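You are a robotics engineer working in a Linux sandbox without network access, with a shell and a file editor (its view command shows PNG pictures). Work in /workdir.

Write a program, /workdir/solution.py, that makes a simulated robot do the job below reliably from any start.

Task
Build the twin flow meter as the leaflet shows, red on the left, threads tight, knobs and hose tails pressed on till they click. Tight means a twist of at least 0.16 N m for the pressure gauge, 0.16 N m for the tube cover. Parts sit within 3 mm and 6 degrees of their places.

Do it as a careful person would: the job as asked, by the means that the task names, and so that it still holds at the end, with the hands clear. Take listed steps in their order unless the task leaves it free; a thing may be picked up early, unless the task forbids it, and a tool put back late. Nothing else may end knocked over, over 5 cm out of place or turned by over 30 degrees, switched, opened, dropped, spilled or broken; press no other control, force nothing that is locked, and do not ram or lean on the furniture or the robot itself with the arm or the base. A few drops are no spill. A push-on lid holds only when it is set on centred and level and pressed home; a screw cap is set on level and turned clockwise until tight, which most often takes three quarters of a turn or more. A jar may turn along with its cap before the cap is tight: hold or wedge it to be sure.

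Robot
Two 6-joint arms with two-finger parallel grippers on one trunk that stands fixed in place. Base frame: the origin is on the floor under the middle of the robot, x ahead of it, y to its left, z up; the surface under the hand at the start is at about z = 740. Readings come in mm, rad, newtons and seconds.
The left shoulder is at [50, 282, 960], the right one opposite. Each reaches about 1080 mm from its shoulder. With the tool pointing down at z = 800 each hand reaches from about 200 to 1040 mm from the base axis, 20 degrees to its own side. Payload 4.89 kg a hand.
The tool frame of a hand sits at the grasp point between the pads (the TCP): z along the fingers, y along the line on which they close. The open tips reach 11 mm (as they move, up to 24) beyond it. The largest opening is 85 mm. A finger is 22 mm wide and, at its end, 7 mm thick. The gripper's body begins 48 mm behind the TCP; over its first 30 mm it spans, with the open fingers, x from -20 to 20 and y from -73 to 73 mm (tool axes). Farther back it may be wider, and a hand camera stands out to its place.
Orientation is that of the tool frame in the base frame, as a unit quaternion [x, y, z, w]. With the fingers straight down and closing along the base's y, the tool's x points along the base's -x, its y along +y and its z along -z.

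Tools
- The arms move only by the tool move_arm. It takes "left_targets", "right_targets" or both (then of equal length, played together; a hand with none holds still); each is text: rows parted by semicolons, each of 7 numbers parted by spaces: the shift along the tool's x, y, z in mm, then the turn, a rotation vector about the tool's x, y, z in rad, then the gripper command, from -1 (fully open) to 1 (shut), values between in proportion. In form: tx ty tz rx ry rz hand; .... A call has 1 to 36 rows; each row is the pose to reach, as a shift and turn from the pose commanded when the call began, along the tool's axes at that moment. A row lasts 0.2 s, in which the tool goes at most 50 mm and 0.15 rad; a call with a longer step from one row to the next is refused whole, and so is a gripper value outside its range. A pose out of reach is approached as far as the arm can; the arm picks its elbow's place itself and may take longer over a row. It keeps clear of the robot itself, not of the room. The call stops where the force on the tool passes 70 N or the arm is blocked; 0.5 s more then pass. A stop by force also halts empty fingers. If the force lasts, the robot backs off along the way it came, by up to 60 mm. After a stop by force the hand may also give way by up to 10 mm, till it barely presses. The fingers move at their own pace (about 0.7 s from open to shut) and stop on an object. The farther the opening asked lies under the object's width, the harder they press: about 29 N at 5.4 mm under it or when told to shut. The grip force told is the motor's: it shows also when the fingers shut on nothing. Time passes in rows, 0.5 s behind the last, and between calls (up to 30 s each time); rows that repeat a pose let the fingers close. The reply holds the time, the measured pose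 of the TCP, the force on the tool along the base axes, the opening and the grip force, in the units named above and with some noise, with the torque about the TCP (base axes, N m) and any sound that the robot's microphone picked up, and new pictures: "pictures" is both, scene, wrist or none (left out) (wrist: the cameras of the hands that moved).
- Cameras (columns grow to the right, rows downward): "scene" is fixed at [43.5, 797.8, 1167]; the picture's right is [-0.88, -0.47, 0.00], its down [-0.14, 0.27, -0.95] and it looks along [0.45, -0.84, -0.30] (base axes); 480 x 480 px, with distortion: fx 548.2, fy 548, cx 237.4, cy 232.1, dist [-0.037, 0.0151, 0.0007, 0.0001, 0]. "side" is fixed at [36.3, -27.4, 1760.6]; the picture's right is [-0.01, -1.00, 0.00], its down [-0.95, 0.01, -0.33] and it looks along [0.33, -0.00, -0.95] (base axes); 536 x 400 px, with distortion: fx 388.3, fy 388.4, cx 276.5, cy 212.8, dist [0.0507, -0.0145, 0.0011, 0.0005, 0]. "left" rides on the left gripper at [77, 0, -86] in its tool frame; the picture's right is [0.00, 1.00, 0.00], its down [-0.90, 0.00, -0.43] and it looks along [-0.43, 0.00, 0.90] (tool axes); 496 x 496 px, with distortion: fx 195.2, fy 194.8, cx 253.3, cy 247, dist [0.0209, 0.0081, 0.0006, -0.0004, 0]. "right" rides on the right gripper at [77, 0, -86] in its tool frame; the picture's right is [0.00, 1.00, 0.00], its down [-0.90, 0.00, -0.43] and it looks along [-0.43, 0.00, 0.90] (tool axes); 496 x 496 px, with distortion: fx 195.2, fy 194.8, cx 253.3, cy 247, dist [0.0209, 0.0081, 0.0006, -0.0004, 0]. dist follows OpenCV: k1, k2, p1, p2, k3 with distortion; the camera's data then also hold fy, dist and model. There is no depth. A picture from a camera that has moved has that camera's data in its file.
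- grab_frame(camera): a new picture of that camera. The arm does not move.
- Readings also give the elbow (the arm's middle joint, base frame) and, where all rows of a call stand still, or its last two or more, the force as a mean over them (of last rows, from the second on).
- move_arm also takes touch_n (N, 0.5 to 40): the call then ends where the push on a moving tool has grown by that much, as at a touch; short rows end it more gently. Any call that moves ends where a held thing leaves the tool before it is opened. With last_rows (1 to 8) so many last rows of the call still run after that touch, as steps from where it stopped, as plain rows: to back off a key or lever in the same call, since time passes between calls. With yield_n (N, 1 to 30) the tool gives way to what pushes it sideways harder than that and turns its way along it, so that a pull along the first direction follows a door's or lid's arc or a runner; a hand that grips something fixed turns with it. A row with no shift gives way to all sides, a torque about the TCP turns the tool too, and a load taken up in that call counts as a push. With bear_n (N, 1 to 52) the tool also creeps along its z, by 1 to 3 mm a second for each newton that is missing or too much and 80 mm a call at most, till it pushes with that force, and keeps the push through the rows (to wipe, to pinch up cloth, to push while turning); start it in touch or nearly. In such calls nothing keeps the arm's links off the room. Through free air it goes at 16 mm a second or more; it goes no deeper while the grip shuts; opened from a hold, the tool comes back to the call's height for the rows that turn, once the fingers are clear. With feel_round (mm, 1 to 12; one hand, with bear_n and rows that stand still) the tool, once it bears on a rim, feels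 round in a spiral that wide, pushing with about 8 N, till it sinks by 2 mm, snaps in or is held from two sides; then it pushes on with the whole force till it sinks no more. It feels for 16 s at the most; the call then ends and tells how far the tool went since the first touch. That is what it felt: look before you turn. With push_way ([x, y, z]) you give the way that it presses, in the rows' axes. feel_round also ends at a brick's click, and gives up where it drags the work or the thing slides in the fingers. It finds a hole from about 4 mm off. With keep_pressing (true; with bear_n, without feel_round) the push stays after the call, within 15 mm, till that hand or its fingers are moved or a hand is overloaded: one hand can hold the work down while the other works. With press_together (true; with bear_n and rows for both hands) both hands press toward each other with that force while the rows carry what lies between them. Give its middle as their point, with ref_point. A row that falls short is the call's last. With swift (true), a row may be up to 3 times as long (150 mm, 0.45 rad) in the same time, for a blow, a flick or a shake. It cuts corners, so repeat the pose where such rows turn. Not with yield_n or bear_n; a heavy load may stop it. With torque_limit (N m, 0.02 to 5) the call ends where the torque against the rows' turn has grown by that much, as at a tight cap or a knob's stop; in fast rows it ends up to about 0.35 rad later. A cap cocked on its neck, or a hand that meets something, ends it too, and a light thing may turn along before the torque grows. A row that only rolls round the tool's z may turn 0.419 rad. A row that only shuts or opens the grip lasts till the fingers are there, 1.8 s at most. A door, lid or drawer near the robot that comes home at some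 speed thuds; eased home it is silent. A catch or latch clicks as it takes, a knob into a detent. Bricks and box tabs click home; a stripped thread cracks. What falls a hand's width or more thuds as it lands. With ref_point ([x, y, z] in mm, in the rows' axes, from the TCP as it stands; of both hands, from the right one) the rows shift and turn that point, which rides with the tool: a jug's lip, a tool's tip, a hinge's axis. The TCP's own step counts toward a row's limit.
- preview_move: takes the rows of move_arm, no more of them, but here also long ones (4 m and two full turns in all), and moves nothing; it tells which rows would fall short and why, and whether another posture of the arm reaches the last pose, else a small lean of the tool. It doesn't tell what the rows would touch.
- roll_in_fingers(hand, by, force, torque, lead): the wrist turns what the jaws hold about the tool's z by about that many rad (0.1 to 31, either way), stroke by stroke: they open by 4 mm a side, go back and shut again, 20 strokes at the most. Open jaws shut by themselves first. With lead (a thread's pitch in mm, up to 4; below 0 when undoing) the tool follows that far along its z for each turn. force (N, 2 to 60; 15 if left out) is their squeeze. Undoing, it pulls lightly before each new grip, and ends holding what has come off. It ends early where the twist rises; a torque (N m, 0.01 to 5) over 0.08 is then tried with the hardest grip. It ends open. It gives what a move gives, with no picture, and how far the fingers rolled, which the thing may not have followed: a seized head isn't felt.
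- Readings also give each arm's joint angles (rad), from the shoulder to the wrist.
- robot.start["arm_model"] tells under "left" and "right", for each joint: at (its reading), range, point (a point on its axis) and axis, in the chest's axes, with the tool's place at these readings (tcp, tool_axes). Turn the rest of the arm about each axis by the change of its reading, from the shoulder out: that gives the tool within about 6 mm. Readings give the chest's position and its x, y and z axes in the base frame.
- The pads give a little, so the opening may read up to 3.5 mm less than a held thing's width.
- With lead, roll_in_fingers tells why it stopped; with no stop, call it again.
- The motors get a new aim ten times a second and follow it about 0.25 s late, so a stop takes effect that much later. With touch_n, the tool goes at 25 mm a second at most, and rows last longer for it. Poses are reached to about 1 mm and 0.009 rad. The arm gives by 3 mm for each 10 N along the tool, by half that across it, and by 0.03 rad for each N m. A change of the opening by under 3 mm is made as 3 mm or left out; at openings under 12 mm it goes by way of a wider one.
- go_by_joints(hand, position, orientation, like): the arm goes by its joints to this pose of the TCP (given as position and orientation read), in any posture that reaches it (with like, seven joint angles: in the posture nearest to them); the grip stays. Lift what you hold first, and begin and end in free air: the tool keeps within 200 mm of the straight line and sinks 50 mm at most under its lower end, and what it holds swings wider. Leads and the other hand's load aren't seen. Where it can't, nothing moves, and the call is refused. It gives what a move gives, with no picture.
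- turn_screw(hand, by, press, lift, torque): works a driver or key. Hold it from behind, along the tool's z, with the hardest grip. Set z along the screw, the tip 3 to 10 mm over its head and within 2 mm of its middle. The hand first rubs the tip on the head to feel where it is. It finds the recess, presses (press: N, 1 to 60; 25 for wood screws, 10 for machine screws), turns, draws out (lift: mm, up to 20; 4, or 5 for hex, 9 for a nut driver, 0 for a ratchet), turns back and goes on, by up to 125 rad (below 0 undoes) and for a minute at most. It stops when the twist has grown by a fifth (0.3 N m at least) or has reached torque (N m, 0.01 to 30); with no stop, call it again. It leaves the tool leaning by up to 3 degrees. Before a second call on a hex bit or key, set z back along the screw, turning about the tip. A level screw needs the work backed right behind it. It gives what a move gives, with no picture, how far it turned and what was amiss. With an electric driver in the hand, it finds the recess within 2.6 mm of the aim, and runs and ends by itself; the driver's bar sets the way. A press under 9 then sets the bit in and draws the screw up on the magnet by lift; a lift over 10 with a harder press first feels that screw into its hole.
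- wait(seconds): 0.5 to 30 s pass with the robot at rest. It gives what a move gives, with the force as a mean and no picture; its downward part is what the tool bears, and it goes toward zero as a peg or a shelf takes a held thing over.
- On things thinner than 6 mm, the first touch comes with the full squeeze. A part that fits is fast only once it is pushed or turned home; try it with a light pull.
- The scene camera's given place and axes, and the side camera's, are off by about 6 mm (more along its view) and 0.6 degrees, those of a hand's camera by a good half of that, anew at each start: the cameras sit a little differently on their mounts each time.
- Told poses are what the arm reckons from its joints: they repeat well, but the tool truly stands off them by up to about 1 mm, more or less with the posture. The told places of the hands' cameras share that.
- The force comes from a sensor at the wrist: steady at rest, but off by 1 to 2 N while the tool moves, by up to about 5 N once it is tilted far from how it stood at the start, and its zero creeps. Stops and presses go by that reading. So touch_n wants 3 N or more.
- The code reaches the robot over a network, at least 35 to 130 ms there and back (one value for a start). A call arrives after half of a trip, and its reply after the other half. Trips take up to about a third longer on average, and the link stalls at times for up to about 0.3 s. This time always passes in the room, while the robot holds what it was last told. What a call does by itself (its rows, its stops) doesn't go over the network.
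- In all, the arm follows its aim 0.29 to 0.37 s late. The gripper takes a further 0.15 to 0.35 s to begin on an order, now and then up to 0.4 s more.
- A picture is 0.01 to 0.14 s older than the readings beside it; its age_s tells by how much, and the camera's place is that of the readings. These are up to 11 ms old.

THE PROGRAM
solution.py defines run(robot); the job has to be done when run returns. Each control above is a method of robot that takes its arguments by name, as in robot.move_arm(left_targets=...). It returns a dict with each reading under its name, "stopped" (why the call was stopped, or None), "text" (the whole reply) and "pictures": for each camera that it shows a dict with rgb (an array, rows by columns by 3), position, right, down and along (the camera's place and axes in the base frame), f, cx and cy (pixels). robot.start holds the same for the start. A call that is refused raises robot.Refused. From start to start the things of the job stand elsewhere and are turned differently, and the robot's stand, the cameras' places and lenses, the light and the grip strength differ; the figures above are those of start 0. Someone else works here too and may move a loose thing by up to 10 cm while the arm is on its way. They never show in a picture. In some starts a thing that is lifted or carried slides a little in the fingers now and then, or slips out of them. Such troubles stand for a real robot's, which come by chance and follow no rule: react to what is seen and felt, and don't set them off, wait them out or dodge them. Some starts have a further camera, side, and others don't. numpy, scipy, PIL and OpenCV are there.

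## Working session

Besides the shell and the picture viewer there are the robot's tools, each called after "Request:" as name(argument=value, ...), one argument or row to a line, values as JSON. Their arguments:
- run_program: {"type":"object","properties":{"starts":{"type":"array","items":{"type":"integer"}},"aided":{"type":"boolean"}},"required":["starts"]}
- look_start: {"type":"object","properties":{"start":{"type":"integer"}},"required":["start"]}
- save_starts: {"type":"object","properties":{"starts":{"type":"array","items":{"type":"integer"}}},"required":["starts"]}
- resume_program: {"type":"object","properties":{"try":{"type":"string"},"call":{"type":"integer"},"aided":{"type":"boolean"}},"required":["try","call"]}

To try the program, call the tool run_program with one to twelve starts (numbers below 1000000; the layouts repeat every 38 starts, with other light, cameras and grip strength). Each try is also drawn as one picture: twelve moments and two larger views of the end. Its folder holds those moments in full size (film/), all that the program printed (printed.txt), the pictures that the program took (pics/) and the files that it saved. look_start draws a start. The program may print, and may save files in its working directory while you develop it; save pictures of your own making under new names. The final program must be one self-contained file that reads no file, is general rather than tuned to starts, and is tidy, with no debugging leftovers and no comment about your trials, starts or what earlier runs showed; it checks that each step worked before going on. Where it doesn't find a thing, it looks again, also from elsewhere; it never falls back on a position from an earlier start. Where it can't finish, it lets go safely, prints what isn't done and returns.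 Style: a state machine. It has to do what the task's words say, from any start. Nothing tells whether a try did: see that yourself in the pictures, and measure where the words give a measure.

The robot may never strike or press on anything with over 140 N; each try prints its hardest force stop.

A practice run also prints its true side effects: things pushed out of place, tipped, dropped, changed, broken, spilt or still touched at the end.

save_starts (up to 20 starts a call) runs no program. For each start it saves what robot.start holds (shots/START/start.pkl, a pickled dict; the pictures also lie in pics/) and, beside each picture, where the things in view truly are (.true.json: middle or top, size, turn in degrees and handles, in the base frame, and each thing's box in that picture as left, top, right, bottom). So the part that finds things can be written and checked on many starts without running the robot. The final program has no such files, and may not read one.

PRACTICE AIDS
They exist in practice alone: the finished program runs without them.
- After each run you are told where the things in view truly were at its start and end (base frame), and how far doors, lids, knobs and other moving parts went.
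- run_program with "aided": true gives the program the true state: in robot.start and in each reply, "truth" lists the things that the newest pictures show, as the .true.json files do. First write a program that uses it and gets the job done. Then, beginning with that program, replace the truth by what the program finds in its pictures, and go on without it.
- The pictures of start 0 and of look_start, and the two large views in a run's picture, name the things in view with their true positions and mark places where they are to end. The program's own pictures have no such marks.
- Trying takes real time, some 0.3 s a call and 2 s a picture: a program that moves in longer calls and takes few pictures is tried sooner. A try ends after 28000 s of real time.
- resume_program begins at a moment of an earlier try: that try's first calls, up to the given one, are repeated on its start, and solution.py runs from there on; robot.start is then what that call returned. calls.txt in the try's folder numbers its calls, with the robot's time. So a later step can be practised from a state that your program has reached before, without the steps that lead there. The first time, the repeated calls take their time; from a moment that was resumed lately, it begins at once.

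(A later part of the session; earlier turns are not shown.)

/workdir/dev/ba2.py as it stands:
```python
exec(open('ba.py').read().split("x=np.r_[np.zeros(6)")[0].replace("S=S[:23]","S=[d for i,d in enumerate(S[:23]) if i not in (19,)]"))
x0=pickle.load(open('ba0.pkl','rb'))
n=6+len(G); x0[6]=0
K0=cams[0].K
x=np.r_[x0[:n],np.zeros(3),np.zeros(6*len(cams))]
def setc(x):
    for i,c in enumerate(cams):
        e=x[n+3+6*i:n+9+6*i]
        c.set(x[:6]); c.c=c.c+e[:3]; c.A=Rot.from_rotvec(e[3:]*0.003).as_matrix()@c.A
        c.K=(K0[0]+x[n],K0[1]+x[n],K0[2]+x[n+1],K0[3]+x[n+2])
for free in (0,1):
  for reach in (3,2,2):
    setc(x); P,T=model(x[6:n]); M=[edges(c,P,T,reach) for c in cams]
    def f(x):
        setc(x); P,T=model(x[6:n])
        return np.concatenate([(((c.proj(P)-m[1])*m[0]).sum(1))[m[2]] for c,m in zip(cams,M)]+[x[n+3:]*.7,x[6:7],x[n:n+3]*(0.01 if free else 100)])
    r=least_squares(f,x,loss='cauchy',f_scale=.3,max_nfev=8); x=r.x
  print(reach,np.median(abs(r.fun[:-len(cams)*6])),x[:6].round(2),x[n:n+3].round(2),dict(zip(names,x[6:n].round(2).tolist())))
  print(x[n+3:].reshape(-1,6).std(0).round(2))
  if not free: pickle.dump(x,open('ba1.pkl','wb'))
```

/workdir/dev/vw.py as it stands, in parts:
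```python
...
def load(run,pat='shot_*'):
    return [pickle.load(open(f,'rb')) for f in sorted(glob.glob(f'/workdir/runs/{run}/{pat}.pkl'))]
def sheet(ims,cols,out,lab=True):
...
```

View /tmp/a.png

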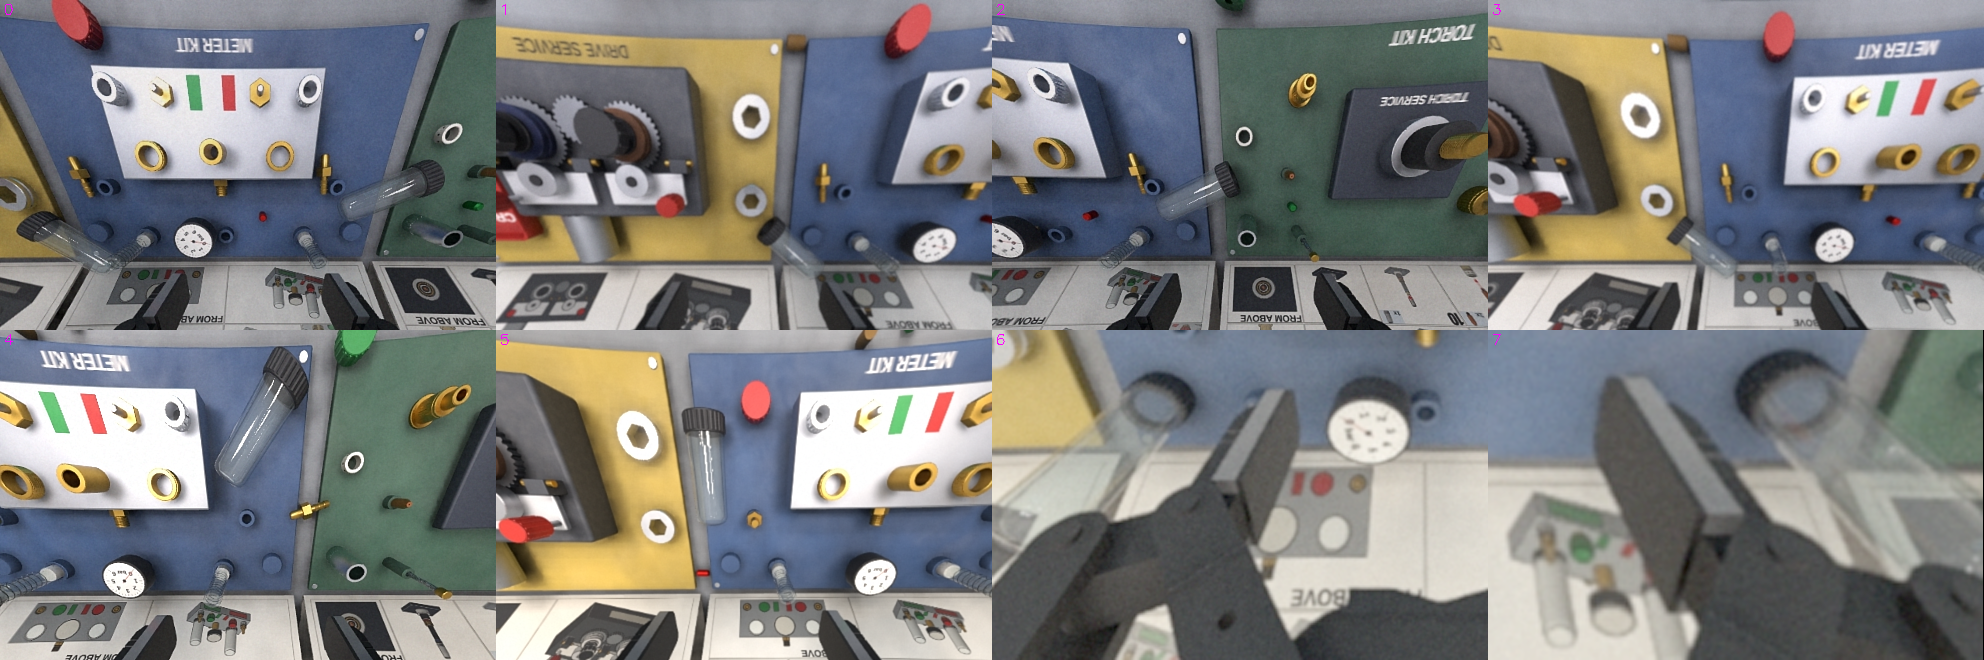

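```bash
cd /workdir && ls -la . dev runs && cat dev/base.py dev/vw.py dev/geo.py
```

```text
.:
total 36
drwxr-xr-x  7 agent agent 4096 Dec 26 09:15 .
drwxr-xr-x 22 root  root  4096 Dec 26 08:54 ..
drwxr-xr-x  3 agent agent 4096 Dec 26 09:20 dev
drwxr-xr-x  2 agent agent 4096 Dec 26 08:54 pics
drwxr-xr-x 11 agent agent 4096 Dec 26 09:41 runs
drwxr-xr-x 42 agent agent 4096 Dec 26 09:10 shots
-rw-r--r--  1 agent agent 1351 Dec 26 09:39 solution.py
drwxr-xr-x  3 agent agent 4096 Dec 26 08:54 start0

dev:
total 44
drwxr-xr-x 3 agent agent 4096 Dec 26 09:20 .
drwxr-xr-x 7 agent agent 4096 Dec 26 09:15 ..
drwxr-xr-x 2 agent agent 4096 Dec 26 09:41 __pycache__
-rw-r--r-- 1 agent agent 1745 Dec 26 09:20 ba.py
-rw-r--r-- 1 agent agent  839 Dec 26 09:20 ba0.pkl
-rw-r--r-- 1 agent agent 1367 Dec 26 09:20 ba1.pkl
-rw-r--r-- 1 agent agent 1078 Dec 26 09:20 ba2.py
-rw-r--r-- 1 agent agent 1923 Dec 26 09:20 ba3.py
-rw-r--r-- 1 agent agent 3713 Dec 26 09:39 base.py
-rw-r--r-- 1 agent agent 2702 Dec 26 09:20 geo.py
-rw-r--r-- 1 agent agent  680 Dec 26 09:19 vw.py

runs:
total 44
drwxr-xr-x 11 agent agent 4096 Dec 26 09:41 .
drwxr-xr-x  7 agent agent 4096 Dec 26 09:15 ..
drwxr-xr-x  4 agent agent 4096 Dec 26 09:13 003_start0
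drwxr-xr-x  4 agent agent 4096 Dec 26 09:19 004_start0
drwxr-xr-x  4 agent agent 4096 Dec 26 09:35 005_start7
drwxr-xr-x  4 agent agent 4096 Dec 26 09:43 006_start1
drwxr-xr-x  4 agent agent 4096 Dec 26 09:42 006_start10
drwxr-xr-x  4 agent agent 4096 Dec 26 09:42 006_start2
drwxr-xr-x  4 agent agent 4096 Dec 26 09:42 006_start5
drwxr-xr-x  4 agent agent 4096 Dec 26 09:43 006_start6
drwxr-xr-x  4 agent agent 4096 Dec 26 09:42 006_start8
import numpy as np, pickle, cv2, math
from scipy.spatial.transform import Rotation as Rot, Slerp

def unit(v):
    v=np.asarray(v,float); return v/np.linalg.norm(v)
def frame(z,x):
    z=unit(z); x=np.asarray(x,float); x=unit(x-z*(x@z))
    return np.column_stack([x,np.cross(z,x),z])
def down(yaw):
    "tool pointing down, camera side toward the heading yaw (deg)"
    a=math.radians(yaw)
    return frame([0,0,-1],[math.cos(a),math.sin(a),0])
class Bot:
    def __init__(s,robot):
        s.r=robot; s.last=robot.start; s.grip={'left':-1,'right':-1}; s.n=0
    def pose(s,h):
        return np.array(s.last[h+'_position']),Rot.from_quat(s.last[h+'_orientation']).as_matrix()
    def rows(s,h,p,R,step=45,rstep=0.14,grip=None):
        p0,R0=s.pose(h)
        d=R0.T@(np.asarray(p,float)-p0); w=Rot.from_matrix(R0.T@R).as_rotvec()
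        n=max(1,int(math.ceil(max(np.linalg.norm(d)/step,np.linalg.norm(w)/rstep))))
        g=s.grip[h] if grip is None else grip
        return [list(d*k/n)+list(w*k/n)+[g] for k in range(1,n+1)]
    def send(s,h,rows,**kw):
        t=';'.join(' '.join('%.4f'%v for v in r) for r in rows)
        s.last=s.r.move_arm(**{h+'_targets':t},**kw); s.grip[h]=rows[-1][6]
        return s.last
    def go(s,h,p,R,step=45,rstep=0.14,grip=None,**kw):
        while True:
            rows=s.rows(h,p,R,step,rstep,grip)
            r=s.send(h,rows[:36],**kw)
            if len(rows)<=36 or r['stopped']: break
        q,Q=s.pose(h)
        print('go',h,np.round(p,1),'err',np.round(q-p,2),np.round(Rot.from_matrix(Q@R.T).as_rotvec(),4),r['stopped'],'t',r['time_s'],r[h+'_joint angles'])
        return r
    def width(s,h,w,**kw):
        return s.send(h,[[0]*6+[max(-1,min(1,1-2*w/85))]],**kw)
    def snap(s,h,name=None):
        r=s.r.grab_frame(camera=h)
        pic=r['pictures'][h]
        s.n+=1
        pickle.dump({k:v for k,v in r.items()},open('snap_%03d_%s.pkl'%(s.n,name or h),'wb'))
        return r

def shot(b,h,name=''):
    r=b.r.grab_frame(camera=h); b.n+=1
    p,R=b.pose(h)
    d=dict(r['pictures'][h]); d.update(hand=h,p=p,R=R,truth=r.get('truth'),state={k:v for k,v in b.last.items() if k not in('pictures','truth','text')})
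    pickle.dump(d,open('shot_%03d_%s%s.pkl'%(b.n,h,name),'wb'))
    return d
def tilted(yaw,tilt,az):
    "tool down with camera toward yaw, then leaned by tilt deg so that the wrist goes toward az"
    a=math.radians(az)
    return Rot.from_rotvec(math.radians(tilt)*np.array([-math.sin(a),math.cos(a),0])).as_matrix()@down(yaw)
def tip(w): return 11+math.sqrt(57.5**2-(37-(85.3-w)/2)**2)-44
def gcmd(w): return max(-1,min(1,1-2*w/85))
def brief(b,h,tag=''):
    r=b.last
    extra=[l for l in r['text'].split('\n') if not l.startswith(('left_','right_','chest','time_s'))]
    print(tag,r['time_s'],r[h+'_position'],'F',r[h+'_contact_force'],'T',r[h+'_wrist_torque'],'w',r[h+'_width'],r[h+'_grip_force'],'|',r['stopped'],extra)
def truth(b,name,near=None,cam='side'):
    T=b.r.grab_frame(camera=cam)['truth']
    L=[t for t in T if name in t['name']]
    print('   truth',[(t['name'],t['centre'],t['tilt'],t['yaw']) for t in L])
def both(b,targets,step=140,rstep=0.42,swift=True,settle=1,**kw):
    rows={h:b.rows(h,p,R,step,rstep) for h,(p,R) in targets.items()}
    n=max(len(r) for r in rows.values()); a={}
    for h,r in rows.items():
        e=np.array(r[-1]); L=[list(e[:6]*k/n)+[e[6]] for k in range(1,n+1)]; L+=[L[-1]]*settle
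        a[h+'_targets']=';'.join(' '.join('%.4f'%v for v in q) for q in L)
    b.last=b.r.move_arm(**a,swift=swift,**kw)
    print('both',b.last['time_s'],b.last['stopped'],[(h,np.round(b.pose(h)[0]-t[0],1).tolist()) for h,t in targets.items()],[l for l in b.last['text'].split('\n') if 'reach' in l])
import pickle,glob,cv2,numpy as np,sys
def load(run,pat='shot_*'):
    return [pickle.load(open(f,'rb')) for f in sorted(glob.glob(f'/workdir/runs/{run}/{pat}.pkl'))]
def sheet(ims,cols,out,lab=True):
    ims=[np.ascontiguousarray(i) for i in ims]
    H=max(i.shape[0] for i in ims); W=max(i.shape[1] for i in ims)
    ims=[cv2.copyMakeBorder(i,0,H-i.shape[0],0,W-i.shape[1],cv2.BORDER_CONSTANT) for i in ims]
    if lab:
        for k,i in enumerate(ims): cv2.putText(i,str(k if lab is True else lab[k]),(3,14),0,0.5,(255,0,255),1)
    while len(ims)%cols: ims.append(ims[0]*0)
    cv2.imwrite(out,np.vstack([np.hstack(ims[i:i+cols]) for i in range(0,len(ims),cols)])[:,:,::-1])
import numpy as np,cv2
from scipy.spatial.transform import Rotation as Rot
from scipy import ndimage as ndi
class Cam:
    def __init__(s,d,corr=np.zeros(6)):
        s.d=d; s.rgb=d['rgb']; s.img=d['rgb'].astype(np.float32)
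        s.K=(d['f'],d['fy'],d['cx'],d['cy']); s.dist=np.array(d['dist'])
        A=np.column_stack([d['right'],d['down'],d['along']]); u,_,v=np.linalg.svd(A); s.A0=u@v; s.c0=np.array(d['position'],float)
        s.set(corr)
    def set(s,corr):
        s.c=s.c0+s.A0@corr[:3]; s.A=s.A0@Rot.from_rotvec(corr[3:]*0.01).as_matrix()
    def proj(s,P):
        q=(np.asarray(P,float)-s.c)@s.A; z=np.maximum(q[...,2],1e-3); x=q[...,0]/z; y=q[...,1]/z
        r2=np.minimum(x*x+y*y,6); k1,k2,p1,p2,k3=s.dist; g=1+r2*(k1+k2*r2)
        return np.stack([s.K[0]*(x*g+2*p1*x*y+p2*(r2+2*x*x))+s.K[2],s.K[1]*(y*g+p1*(r2+2*y*y)+2*p2*x*y)+s.K[3]],-1)
    def ray(s,uv):
        K=np.array([[s.K[0],0,s.K[2]],[0,s.K[1],s.K[3]],[0,0,1]])
        n=cv2.undistortPointsIter(np.asarray(uv,float).reshape(-1,1,2),K,s.dist,None,None,(3,30,1e-9)).reshape(-1,2)
        r=np.c_[n,np.ones(len(n))]@s.A.T
        return r/np.linalg.norm(r,axis=1)[:,None]
    def warp(s,P,interp=cv2.INTER_CUBIC):
        uv=s.proj(P).astype(np.float32); return cv2.remap(s.rgb,uv[...,0],uv[...,1],interp)
    def plane(s,o,ex,ey,w,h,res):
        a=(np.arange(int(w/res))+.5)*res-w/2; b=(np.arange(int(h/res))+.5)*res-h/2
        return s.warp(np.asarray(o,float)+a[None,:,None]*np.asarray(ex,float)+b[:,None,None]*np.asarray(ey,float))
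    def top(s,o,w,h,res): return s.plane(o,[0,-1,0],[-1,0,0],w,h,res)
def grid(im,res,step=10):
    im=im.copy(); H,W=im.shape[:2]
    for k in range(-60,61):
        x=int(round(W/2+k*step/res-.5)); y=int(round(H/2+k*step/res-.5)); c=(0,255,255) if k else (255,0,255)
        if 0<=x<W: im[::4,x]=c
        if 0<=y<H: im[y,::4]=c
    return im

def edges(cam,P,T,reach,n=None):
    "for points P with tangents T: image normal, measured edge point, strength"
    uv=cam.proj(P); t=cam.proj(P+0.1*T)-uv; t/=np.linalg.norm(t,axis=1)[:,None]+1e-9
    nrm=np.c_[-t[:,1],t[:,0]]
    s=np.arange(-reach-1,reach+1.01,0.5)
    acc=0
    for o in (-1,0,1):
        q=(uv[:,None]+s[None,:,None]*nrm[:,None]+o*t[:,None]).astype(np.float32)
        acc=acc+cv2.remap(cam.img,q[...,0],q[...,1],cv2.INTER_CUBIC)/3
    g=np.linalg.norm(acc[:,2:]-acc[:,:-2],axis=2); s=s[1:-1]
    k=np.argmax(g[:,1:-1],1)+1; i=np.arange(len(k))
    a,b,c=g[i,k-1],g[i,k],g[i,k+1]
    off=s[k]+0.5*np.clip(0.5*(a-c)/np.minimum(a-2*b+c,-1e-6),-1,1)
    H,W=cam.rgb.shape[:2]
    ok=(b>=a)&(b>=c)&(b>8)&(uv[:,0]>6)&(uv[:,0]<W-6)&(uv[:,1]>6)&(uv[:,1]<270)&((P-cam.c)@cam.A[:,2]>20)
    return nrm,uv+off[:,None]*nrm,ok
```

```bash
cd /workdir && cat solution.py && cat dev/ba3.py | head -150 && ls shots/0 shots/0/pics && python3 -c "
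import json
d=json.load(open('shots/0/pics/'+sorted(__import__('os').listdir('shots/0/pics'))[2]))
print(json.dumps(d)[:3000])"
```

```text
import sys,os,time
sys.path.insert(0,'/workdir/dev')
from base import *
def run(robot):
    b=Bot(robot); D=down(180); t0=time.time(); T={}
    def S(h,name):
        d=shot(b,h,name)
        for t in d['truth']: T[(t['name'],tuple(t['centre']))]=t
    both(b,{'left':([450,150,1050],D),'right':([450,-150,1050],D)}); S('left','_over'); S('right','_over')
    tubes=[t['centre'] for t in T.values() if t['name']=='flow tube']
    O=np.r_[np.mean(tubes,0)[:2]-[128,0],0]
    for y in (40,150,260):
        both(b,{'left':(O+[97,y,925],D),'right':(O+[97,y-300,925],D)}); S('left','_survey'); S('right','_survey')
    parts=[t for t in T.values() if any(w in t['name'] for w in ['float','valve','hose','gauge','filter','cover','flow tube'])]
    park={'left':O+[97,380,950],'right':O+[97,-380,950]}
    for h,o,s in (('right','left',-1),('left','right',1)):
        both(b,{h:(O+[40,0,880],D),o:(park[o],D)}); S(h,'_block')
        both(b,{h:(O+[0,0,880],down(180-s*150))}); S(h,'_block')
        both(b,{h:(O+[40,0,880],D)}) 
        L=sorted([t for t in parts if (t['centre'][1]-O[1])*s>=0],key=lambda t:t['centre'][1]*s)
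        for k,t in enumerate(L):
            c=t['centre']; both(b,{h:([max(c[0]+(k%2)*50,290),c[1],878],D)}); S(h,'_close')
    pickle.dump(dict(O=O,T=list(T.values())),open('truth.pkl','wb'))
    print('wall',t0,time.time()-t0)
exec(open('ba2.py').read().split("for free in")[0])
x=pickle.load(open('ba1.pkl','rb')); setc(x)
g=dict(zip(names,x[6:n])); O=np.array([330+g['x0']+(g['x1']+57)/2,g['by'],g['bz']]); RB=Rot.from_rotvec([0,0,g['yaw']*.01]).as_matrix()
print('O',O,'halfx',(g['x1']+57)/2,'patch',g['px0']+330-O[0],g['px1']+330-O[0])
def circ(v):
    a=np.linspace(0,2*np.pi,24,endpoint=False)
    return O+(np.array(v[:3])+v[3]*np.c_[np.cos(a),np.sin(a),0*a])@RB.T,np.c_[-np.sin(a),np.cos(a),0*a]
def fit(name,v,far,reaches=(3,2,1.5,1.5)):
    v=np.array(v,float)
    for reach in reaches:
        P,T=circ(v); M=[]
        for c in cams:
            nr,q,ok=edges(c,P,T,reach)
            rad=P-P.mean(0); side=(rad*(c.c-P))[:,:2].sum(1)/v[3]/np.linalg.norm(c.c-P,axis=1)
            if far==1: ok&=side<0.05
            if far==-1: ok&=side>-0.05
            M.append((nr,q,ok))
        f=lambda v:np.concatenate([(((c.proj(circ(v)[0])-m[1])*m[0]).sum(1))[m[2]] for c,m in zip(cams,M)])
        r=least_squares(f,v,loss='cauchy',f_scale=.3); v=r.x
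    print(name,v.round(2),np.median(abs(r.fun)).round(2),len(r.fun))
if __name__=='__main__':
  for s in (1,-1):
    fit('ring out',[22,68*s,12,14],1); fit('ring in',[22,68*s,12,10],0)
    fit('sock out',[-27,88*s,16,10],1); fit('sock in',[-27,88*s,16,5.5],0)
    fit('stem',[-28,45*s,20,3],1)
  fit('port out',[22,0,34,10],1); fit('port in',[22,0,34,6],0)
  for s in (1,-1):
    fit('tailholder in',[60,143*s,-22,5],0); fit('tailholder out',[60,143*s,-22,9],1)
    fit('coverpeg',[120,175*s,-22,14],1)
  fit('gaugeholder in',[125,0,-22,6.5],0); fit('gaugeholder out',[125,0,-22,11],1)
  ims=[cams[i].plane(O+[0,0,z],[0,-1,0],[-1,0,0],230,120,.25) for i,z in ((15,12),(14,16))]
  ims+=[cams[i].plane(O+[-28,45,10],[0,-1,0],[0,0,-1],230,120,.25) for i in (17,)]
  ims+=[cams[i].plane(O+[0,88,10],[-1,0,0],[0,0,-1],230,120,.25) for i in (19,)]
  sheet([grid(i,.25) for i in ims],2,'/tmp/a.png')
shots/0:
pics
start.pkl

shots/0/pics:
000_left.json
000_left.png
000_left.true.json
000_right.json
000_right.png
000_right.true.json
000_scene.json
000_scene.png
000_scene.true.json
000_side.json
000_side.png
000_side.true.json
{"time_s": 0.0, "things": [{"name": "sintered filter", "centre": [298.0, 166.0, 749.0], "size": [11.0, 11.0, 18.0], "yaw": -59.0, "tilt": 0, "foot_top_z": [740.0, 758.0]}, {"name": "flow tube", "centre": [448.0, 60.0, 792.0], "size": [18.0, 18.0, 85.0], "yaw": -90.0, "tilt": 0, "foot_top_z": [750.0, 835.0], "box": [93, 44, 141, 86]}, {"name": "flow tube", "centre": [448.0, -160.0, 792.0], "size": [18.0, 18.0, 85.0], "yaw": -90.0, "tilt": 0, "foot_top_z": [750.0, 835.0]}, {"name": "green float", "centre": [262.0, 120.0, 759.0], "size": [10.0, 10.0, 18.0], "yaw": -111.0, "tilt": 0, "foot_top_z": [750.0, 768.0]}, {"name": "pressure gauge", "centre": [451.0, 4.0, 771.0], "size":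 [50.0, 50.0, 42.0], "yaw": -7.0, "tilt": 0, "foot_top_z": [750.0, 792.0], "box": [59, 43, 112, 98]}, {"name": "tube cover", "centre": [440.0, 125.0, 801.0], "size": [39.0, 39.0, 103.0], "yaw": -90.0, "tilt": 0, "foot_top_z": [750.0, 853.0], "box": [132, 19, 192, 91]}, {"name": "red valve knob", "centre": [317.0, -209.0, 759.0], "size": [27.0, 27.0, 18.0], "yaw": -118.0, "tilt": 0, "foot_top_z": [750.0, 768.0]}, {"name": "hose tail", "centre": [354.0, 96.0, 758.0], "size": [16.0, 19.0, 46.0], "yaw": 136.0, "tilt": 90, "foot_top_z": [750.0, 766.0], "box": [130, -9, 150, 5]}, {"name": "tube cover", "centre": [235.0, -68.0, 768.0], "size": [39.0, 39.0, 103.0], "yaw": 26.0, "tilt": 90, "foot_top_z": [749.0, 788.0]}, {"name": "green valve knob", "centre": [238.0, 8.0, 759.0], "size": [27.0, 27.0, 18.0], "yaw": 107.0, "tilt": 0, "foot_top_z": [750.0, 768.0]}, {"name": "hose tail", "centre": [437.0, -96.0, 758.0], "size": [16.0, 19.0, 46.0], "yaw": -70.0, "tilt": 90, "foot_top_z": [750.0, 766.0], "box": [5, 48, 41, 72]}, {"name": "room light switch", "centre": [686.0, 270.0, 1148.0], "moves": "turns", "axis": [0.0, 1.0, 0.0], "pivot": [688.0, 270.0, 1148.0], "now": 8.0, "shut_open": [-8.0, 8.0]}, {"name": "light wall switch", "centre": [686.0, 70.0, 1148.0], "moves": "turns", "axis": [0.0, 1.0, 0.0], "pivot": [688.0, 70.0, 1148.0], "now": 8.0, "shut_open": [-8.0, 8.0]}, {"name": "torch leaflet", "centre": [592.0, 385.0, 873.0], "size": [420.0, 193.0, 265.0], "yaw": -90.0, "tilt": 0, "foot_top_z": [740.0, 1005.0], "box": [175, 111, 511, 275]}, {"name": "wire liner", "centre": [440.0, 280.0, 794.0], "size": [8.0, 8.0, 89.0], "yaw": -90.0, "tilt": 0, "foot_top_z": [750.0, 839.0], "box": [278, 45, 288, 69]}, {"name": "flow meter leaflet", "centre": [592.0, -50.0, 873.0], "size": [420.0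, 193.0, 265.0], "yaw": -90.0, "tilt": 0, "foot_top_z": [740.0, 1005.0], "box": [-5, 109, 208, 272]}]}
```

View /workdir/start0/pics/000_side.png

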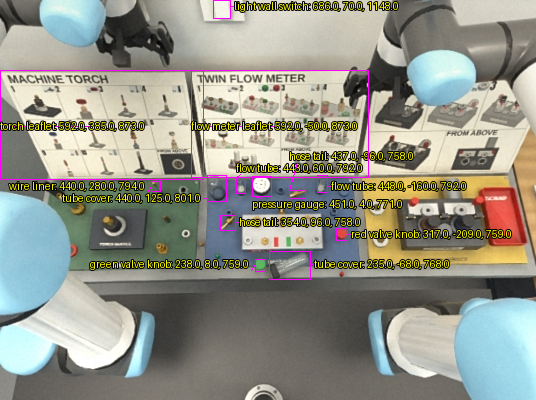

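```bash
cd /workdir/dev && python3 -c "
from vw import *
S=load('006_start5')
print(len(S))
ims=[s['rgb'] for s in S[:8]]
sheet(ims,4,'/tmp/a.png')
"; ls ../runs/006_start5
```

```text
24
calls.txt
film
film.png
pics
printed.txt
shot_001_left_over.pkl
shot_002_right_over.pkl
shot_003_left_survey.pkl
shot_004_right_survey.pkl
shot_005_left_survey.pkl
shot_006_right_survey.pkl
shot_007_left_survey.pkl
shot_008_right_survey.pkl
shot_009_right_block.pkl
shot_010_right_block.pkl
shot_011_right_close.pkl
shot_012_right_close.pkl
shot_013_right_close.pkl
shot_014_right_close.pkl
shot_015_right_close.pkl
shot_016_right_close.pkl
shot_017_left_block.pkl
shot_018_left_block.pkl
shot_019_left_close.pkl
shot_020_left_close.pkl
shot_021_left_close.pkl
shot_022_left_close.pkl
shot_023_left_close.pkl
shot_024_left_close.pkl
solution.py
truth.pkl
```

View /tmp/a.png

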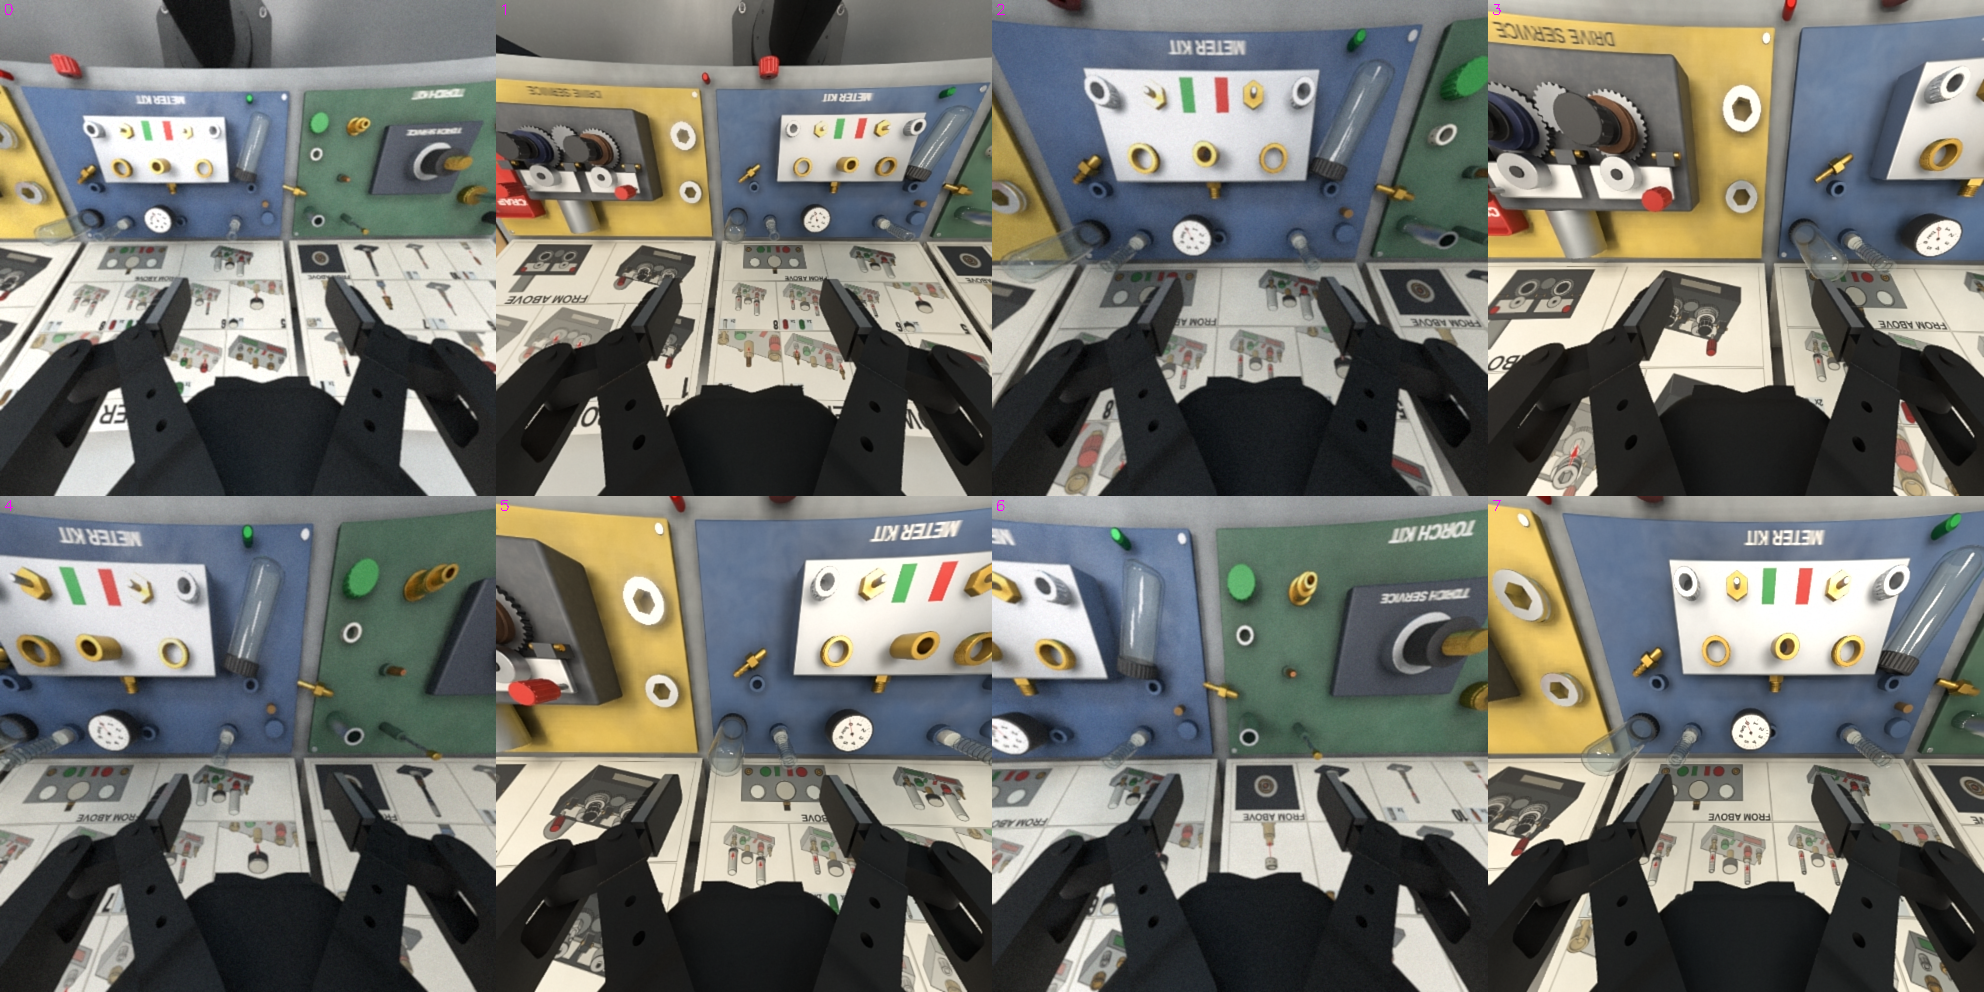

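```bash
cd /workdir && cat > dev/layouts.py <<'E'
import json,glob,numpy as np
NAMES={'red valve knob':'Kr','green valve knob':'Kg','hose tail':'T','sintered filter':'F','pressure gauge':'G','flow tube':'U','red float':'Fr','green float':'Fg','tube cover':'C'}
def layout(s):
    T={}
    for f in glob.glob(f'/workdir/shots/{s}/pics/*.true.json'):
        for t in json.load(open(f))['things']: T[(t['name'],tuple(t['centre']))]=t
    T=list(T.values())
    lf=[t for t in T if t['name']=='flow meter leaflet'][0]
    O=np.array([lf['centre'][0]-272,lf['centre'][1],786.])
    return O,T
if __name__=='__main__':
  for s in range(38):
    O,T=layout(s); out=[]
    for n,k in NAMES.items():
        for t in T:
            if t['name']==n and k!='U':
                c=np.array(t['centre'])-O
                out.append('%s(%d,%d,%d%s)'%(k,c[0],c[1],t['centre'][2]-740,'' if t['tilt']==0 else ' t%d y%d'%(t['tilt'],t['yaw'])))
    print(s,O[:2].astype(int).tolist(),' '.join(out))
E
python3 dev/layouts.py
```

```text
0 [320, -50] Kr(-3,-159,19) Kg(-82,58,19) T(34,146,18 t90 y136) T(117,-46,18 t90 y-70) F(-22,216,9) G(131,54,31) Fg(-58,170,19) C(120,175,61) C(-85,-18,28 t90 y26)Traceback (most recent call last):
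  File "/workdir/dev/layouts.py", line 13, in <module>
    O,T=layout(s); out=[]
        ~~~~~~^^^
  File "/workdir/dev/layouts.py", line 8, in layout
    lf=[t for t in T if t['name']=='flow meter leaflet'][0]
       ~~~~~~~~~~~~~~~~~~~~~~~~~~~~~~~~~~~~~~~~~~~~~~~~~^^^
IndexError: list index out of range
```

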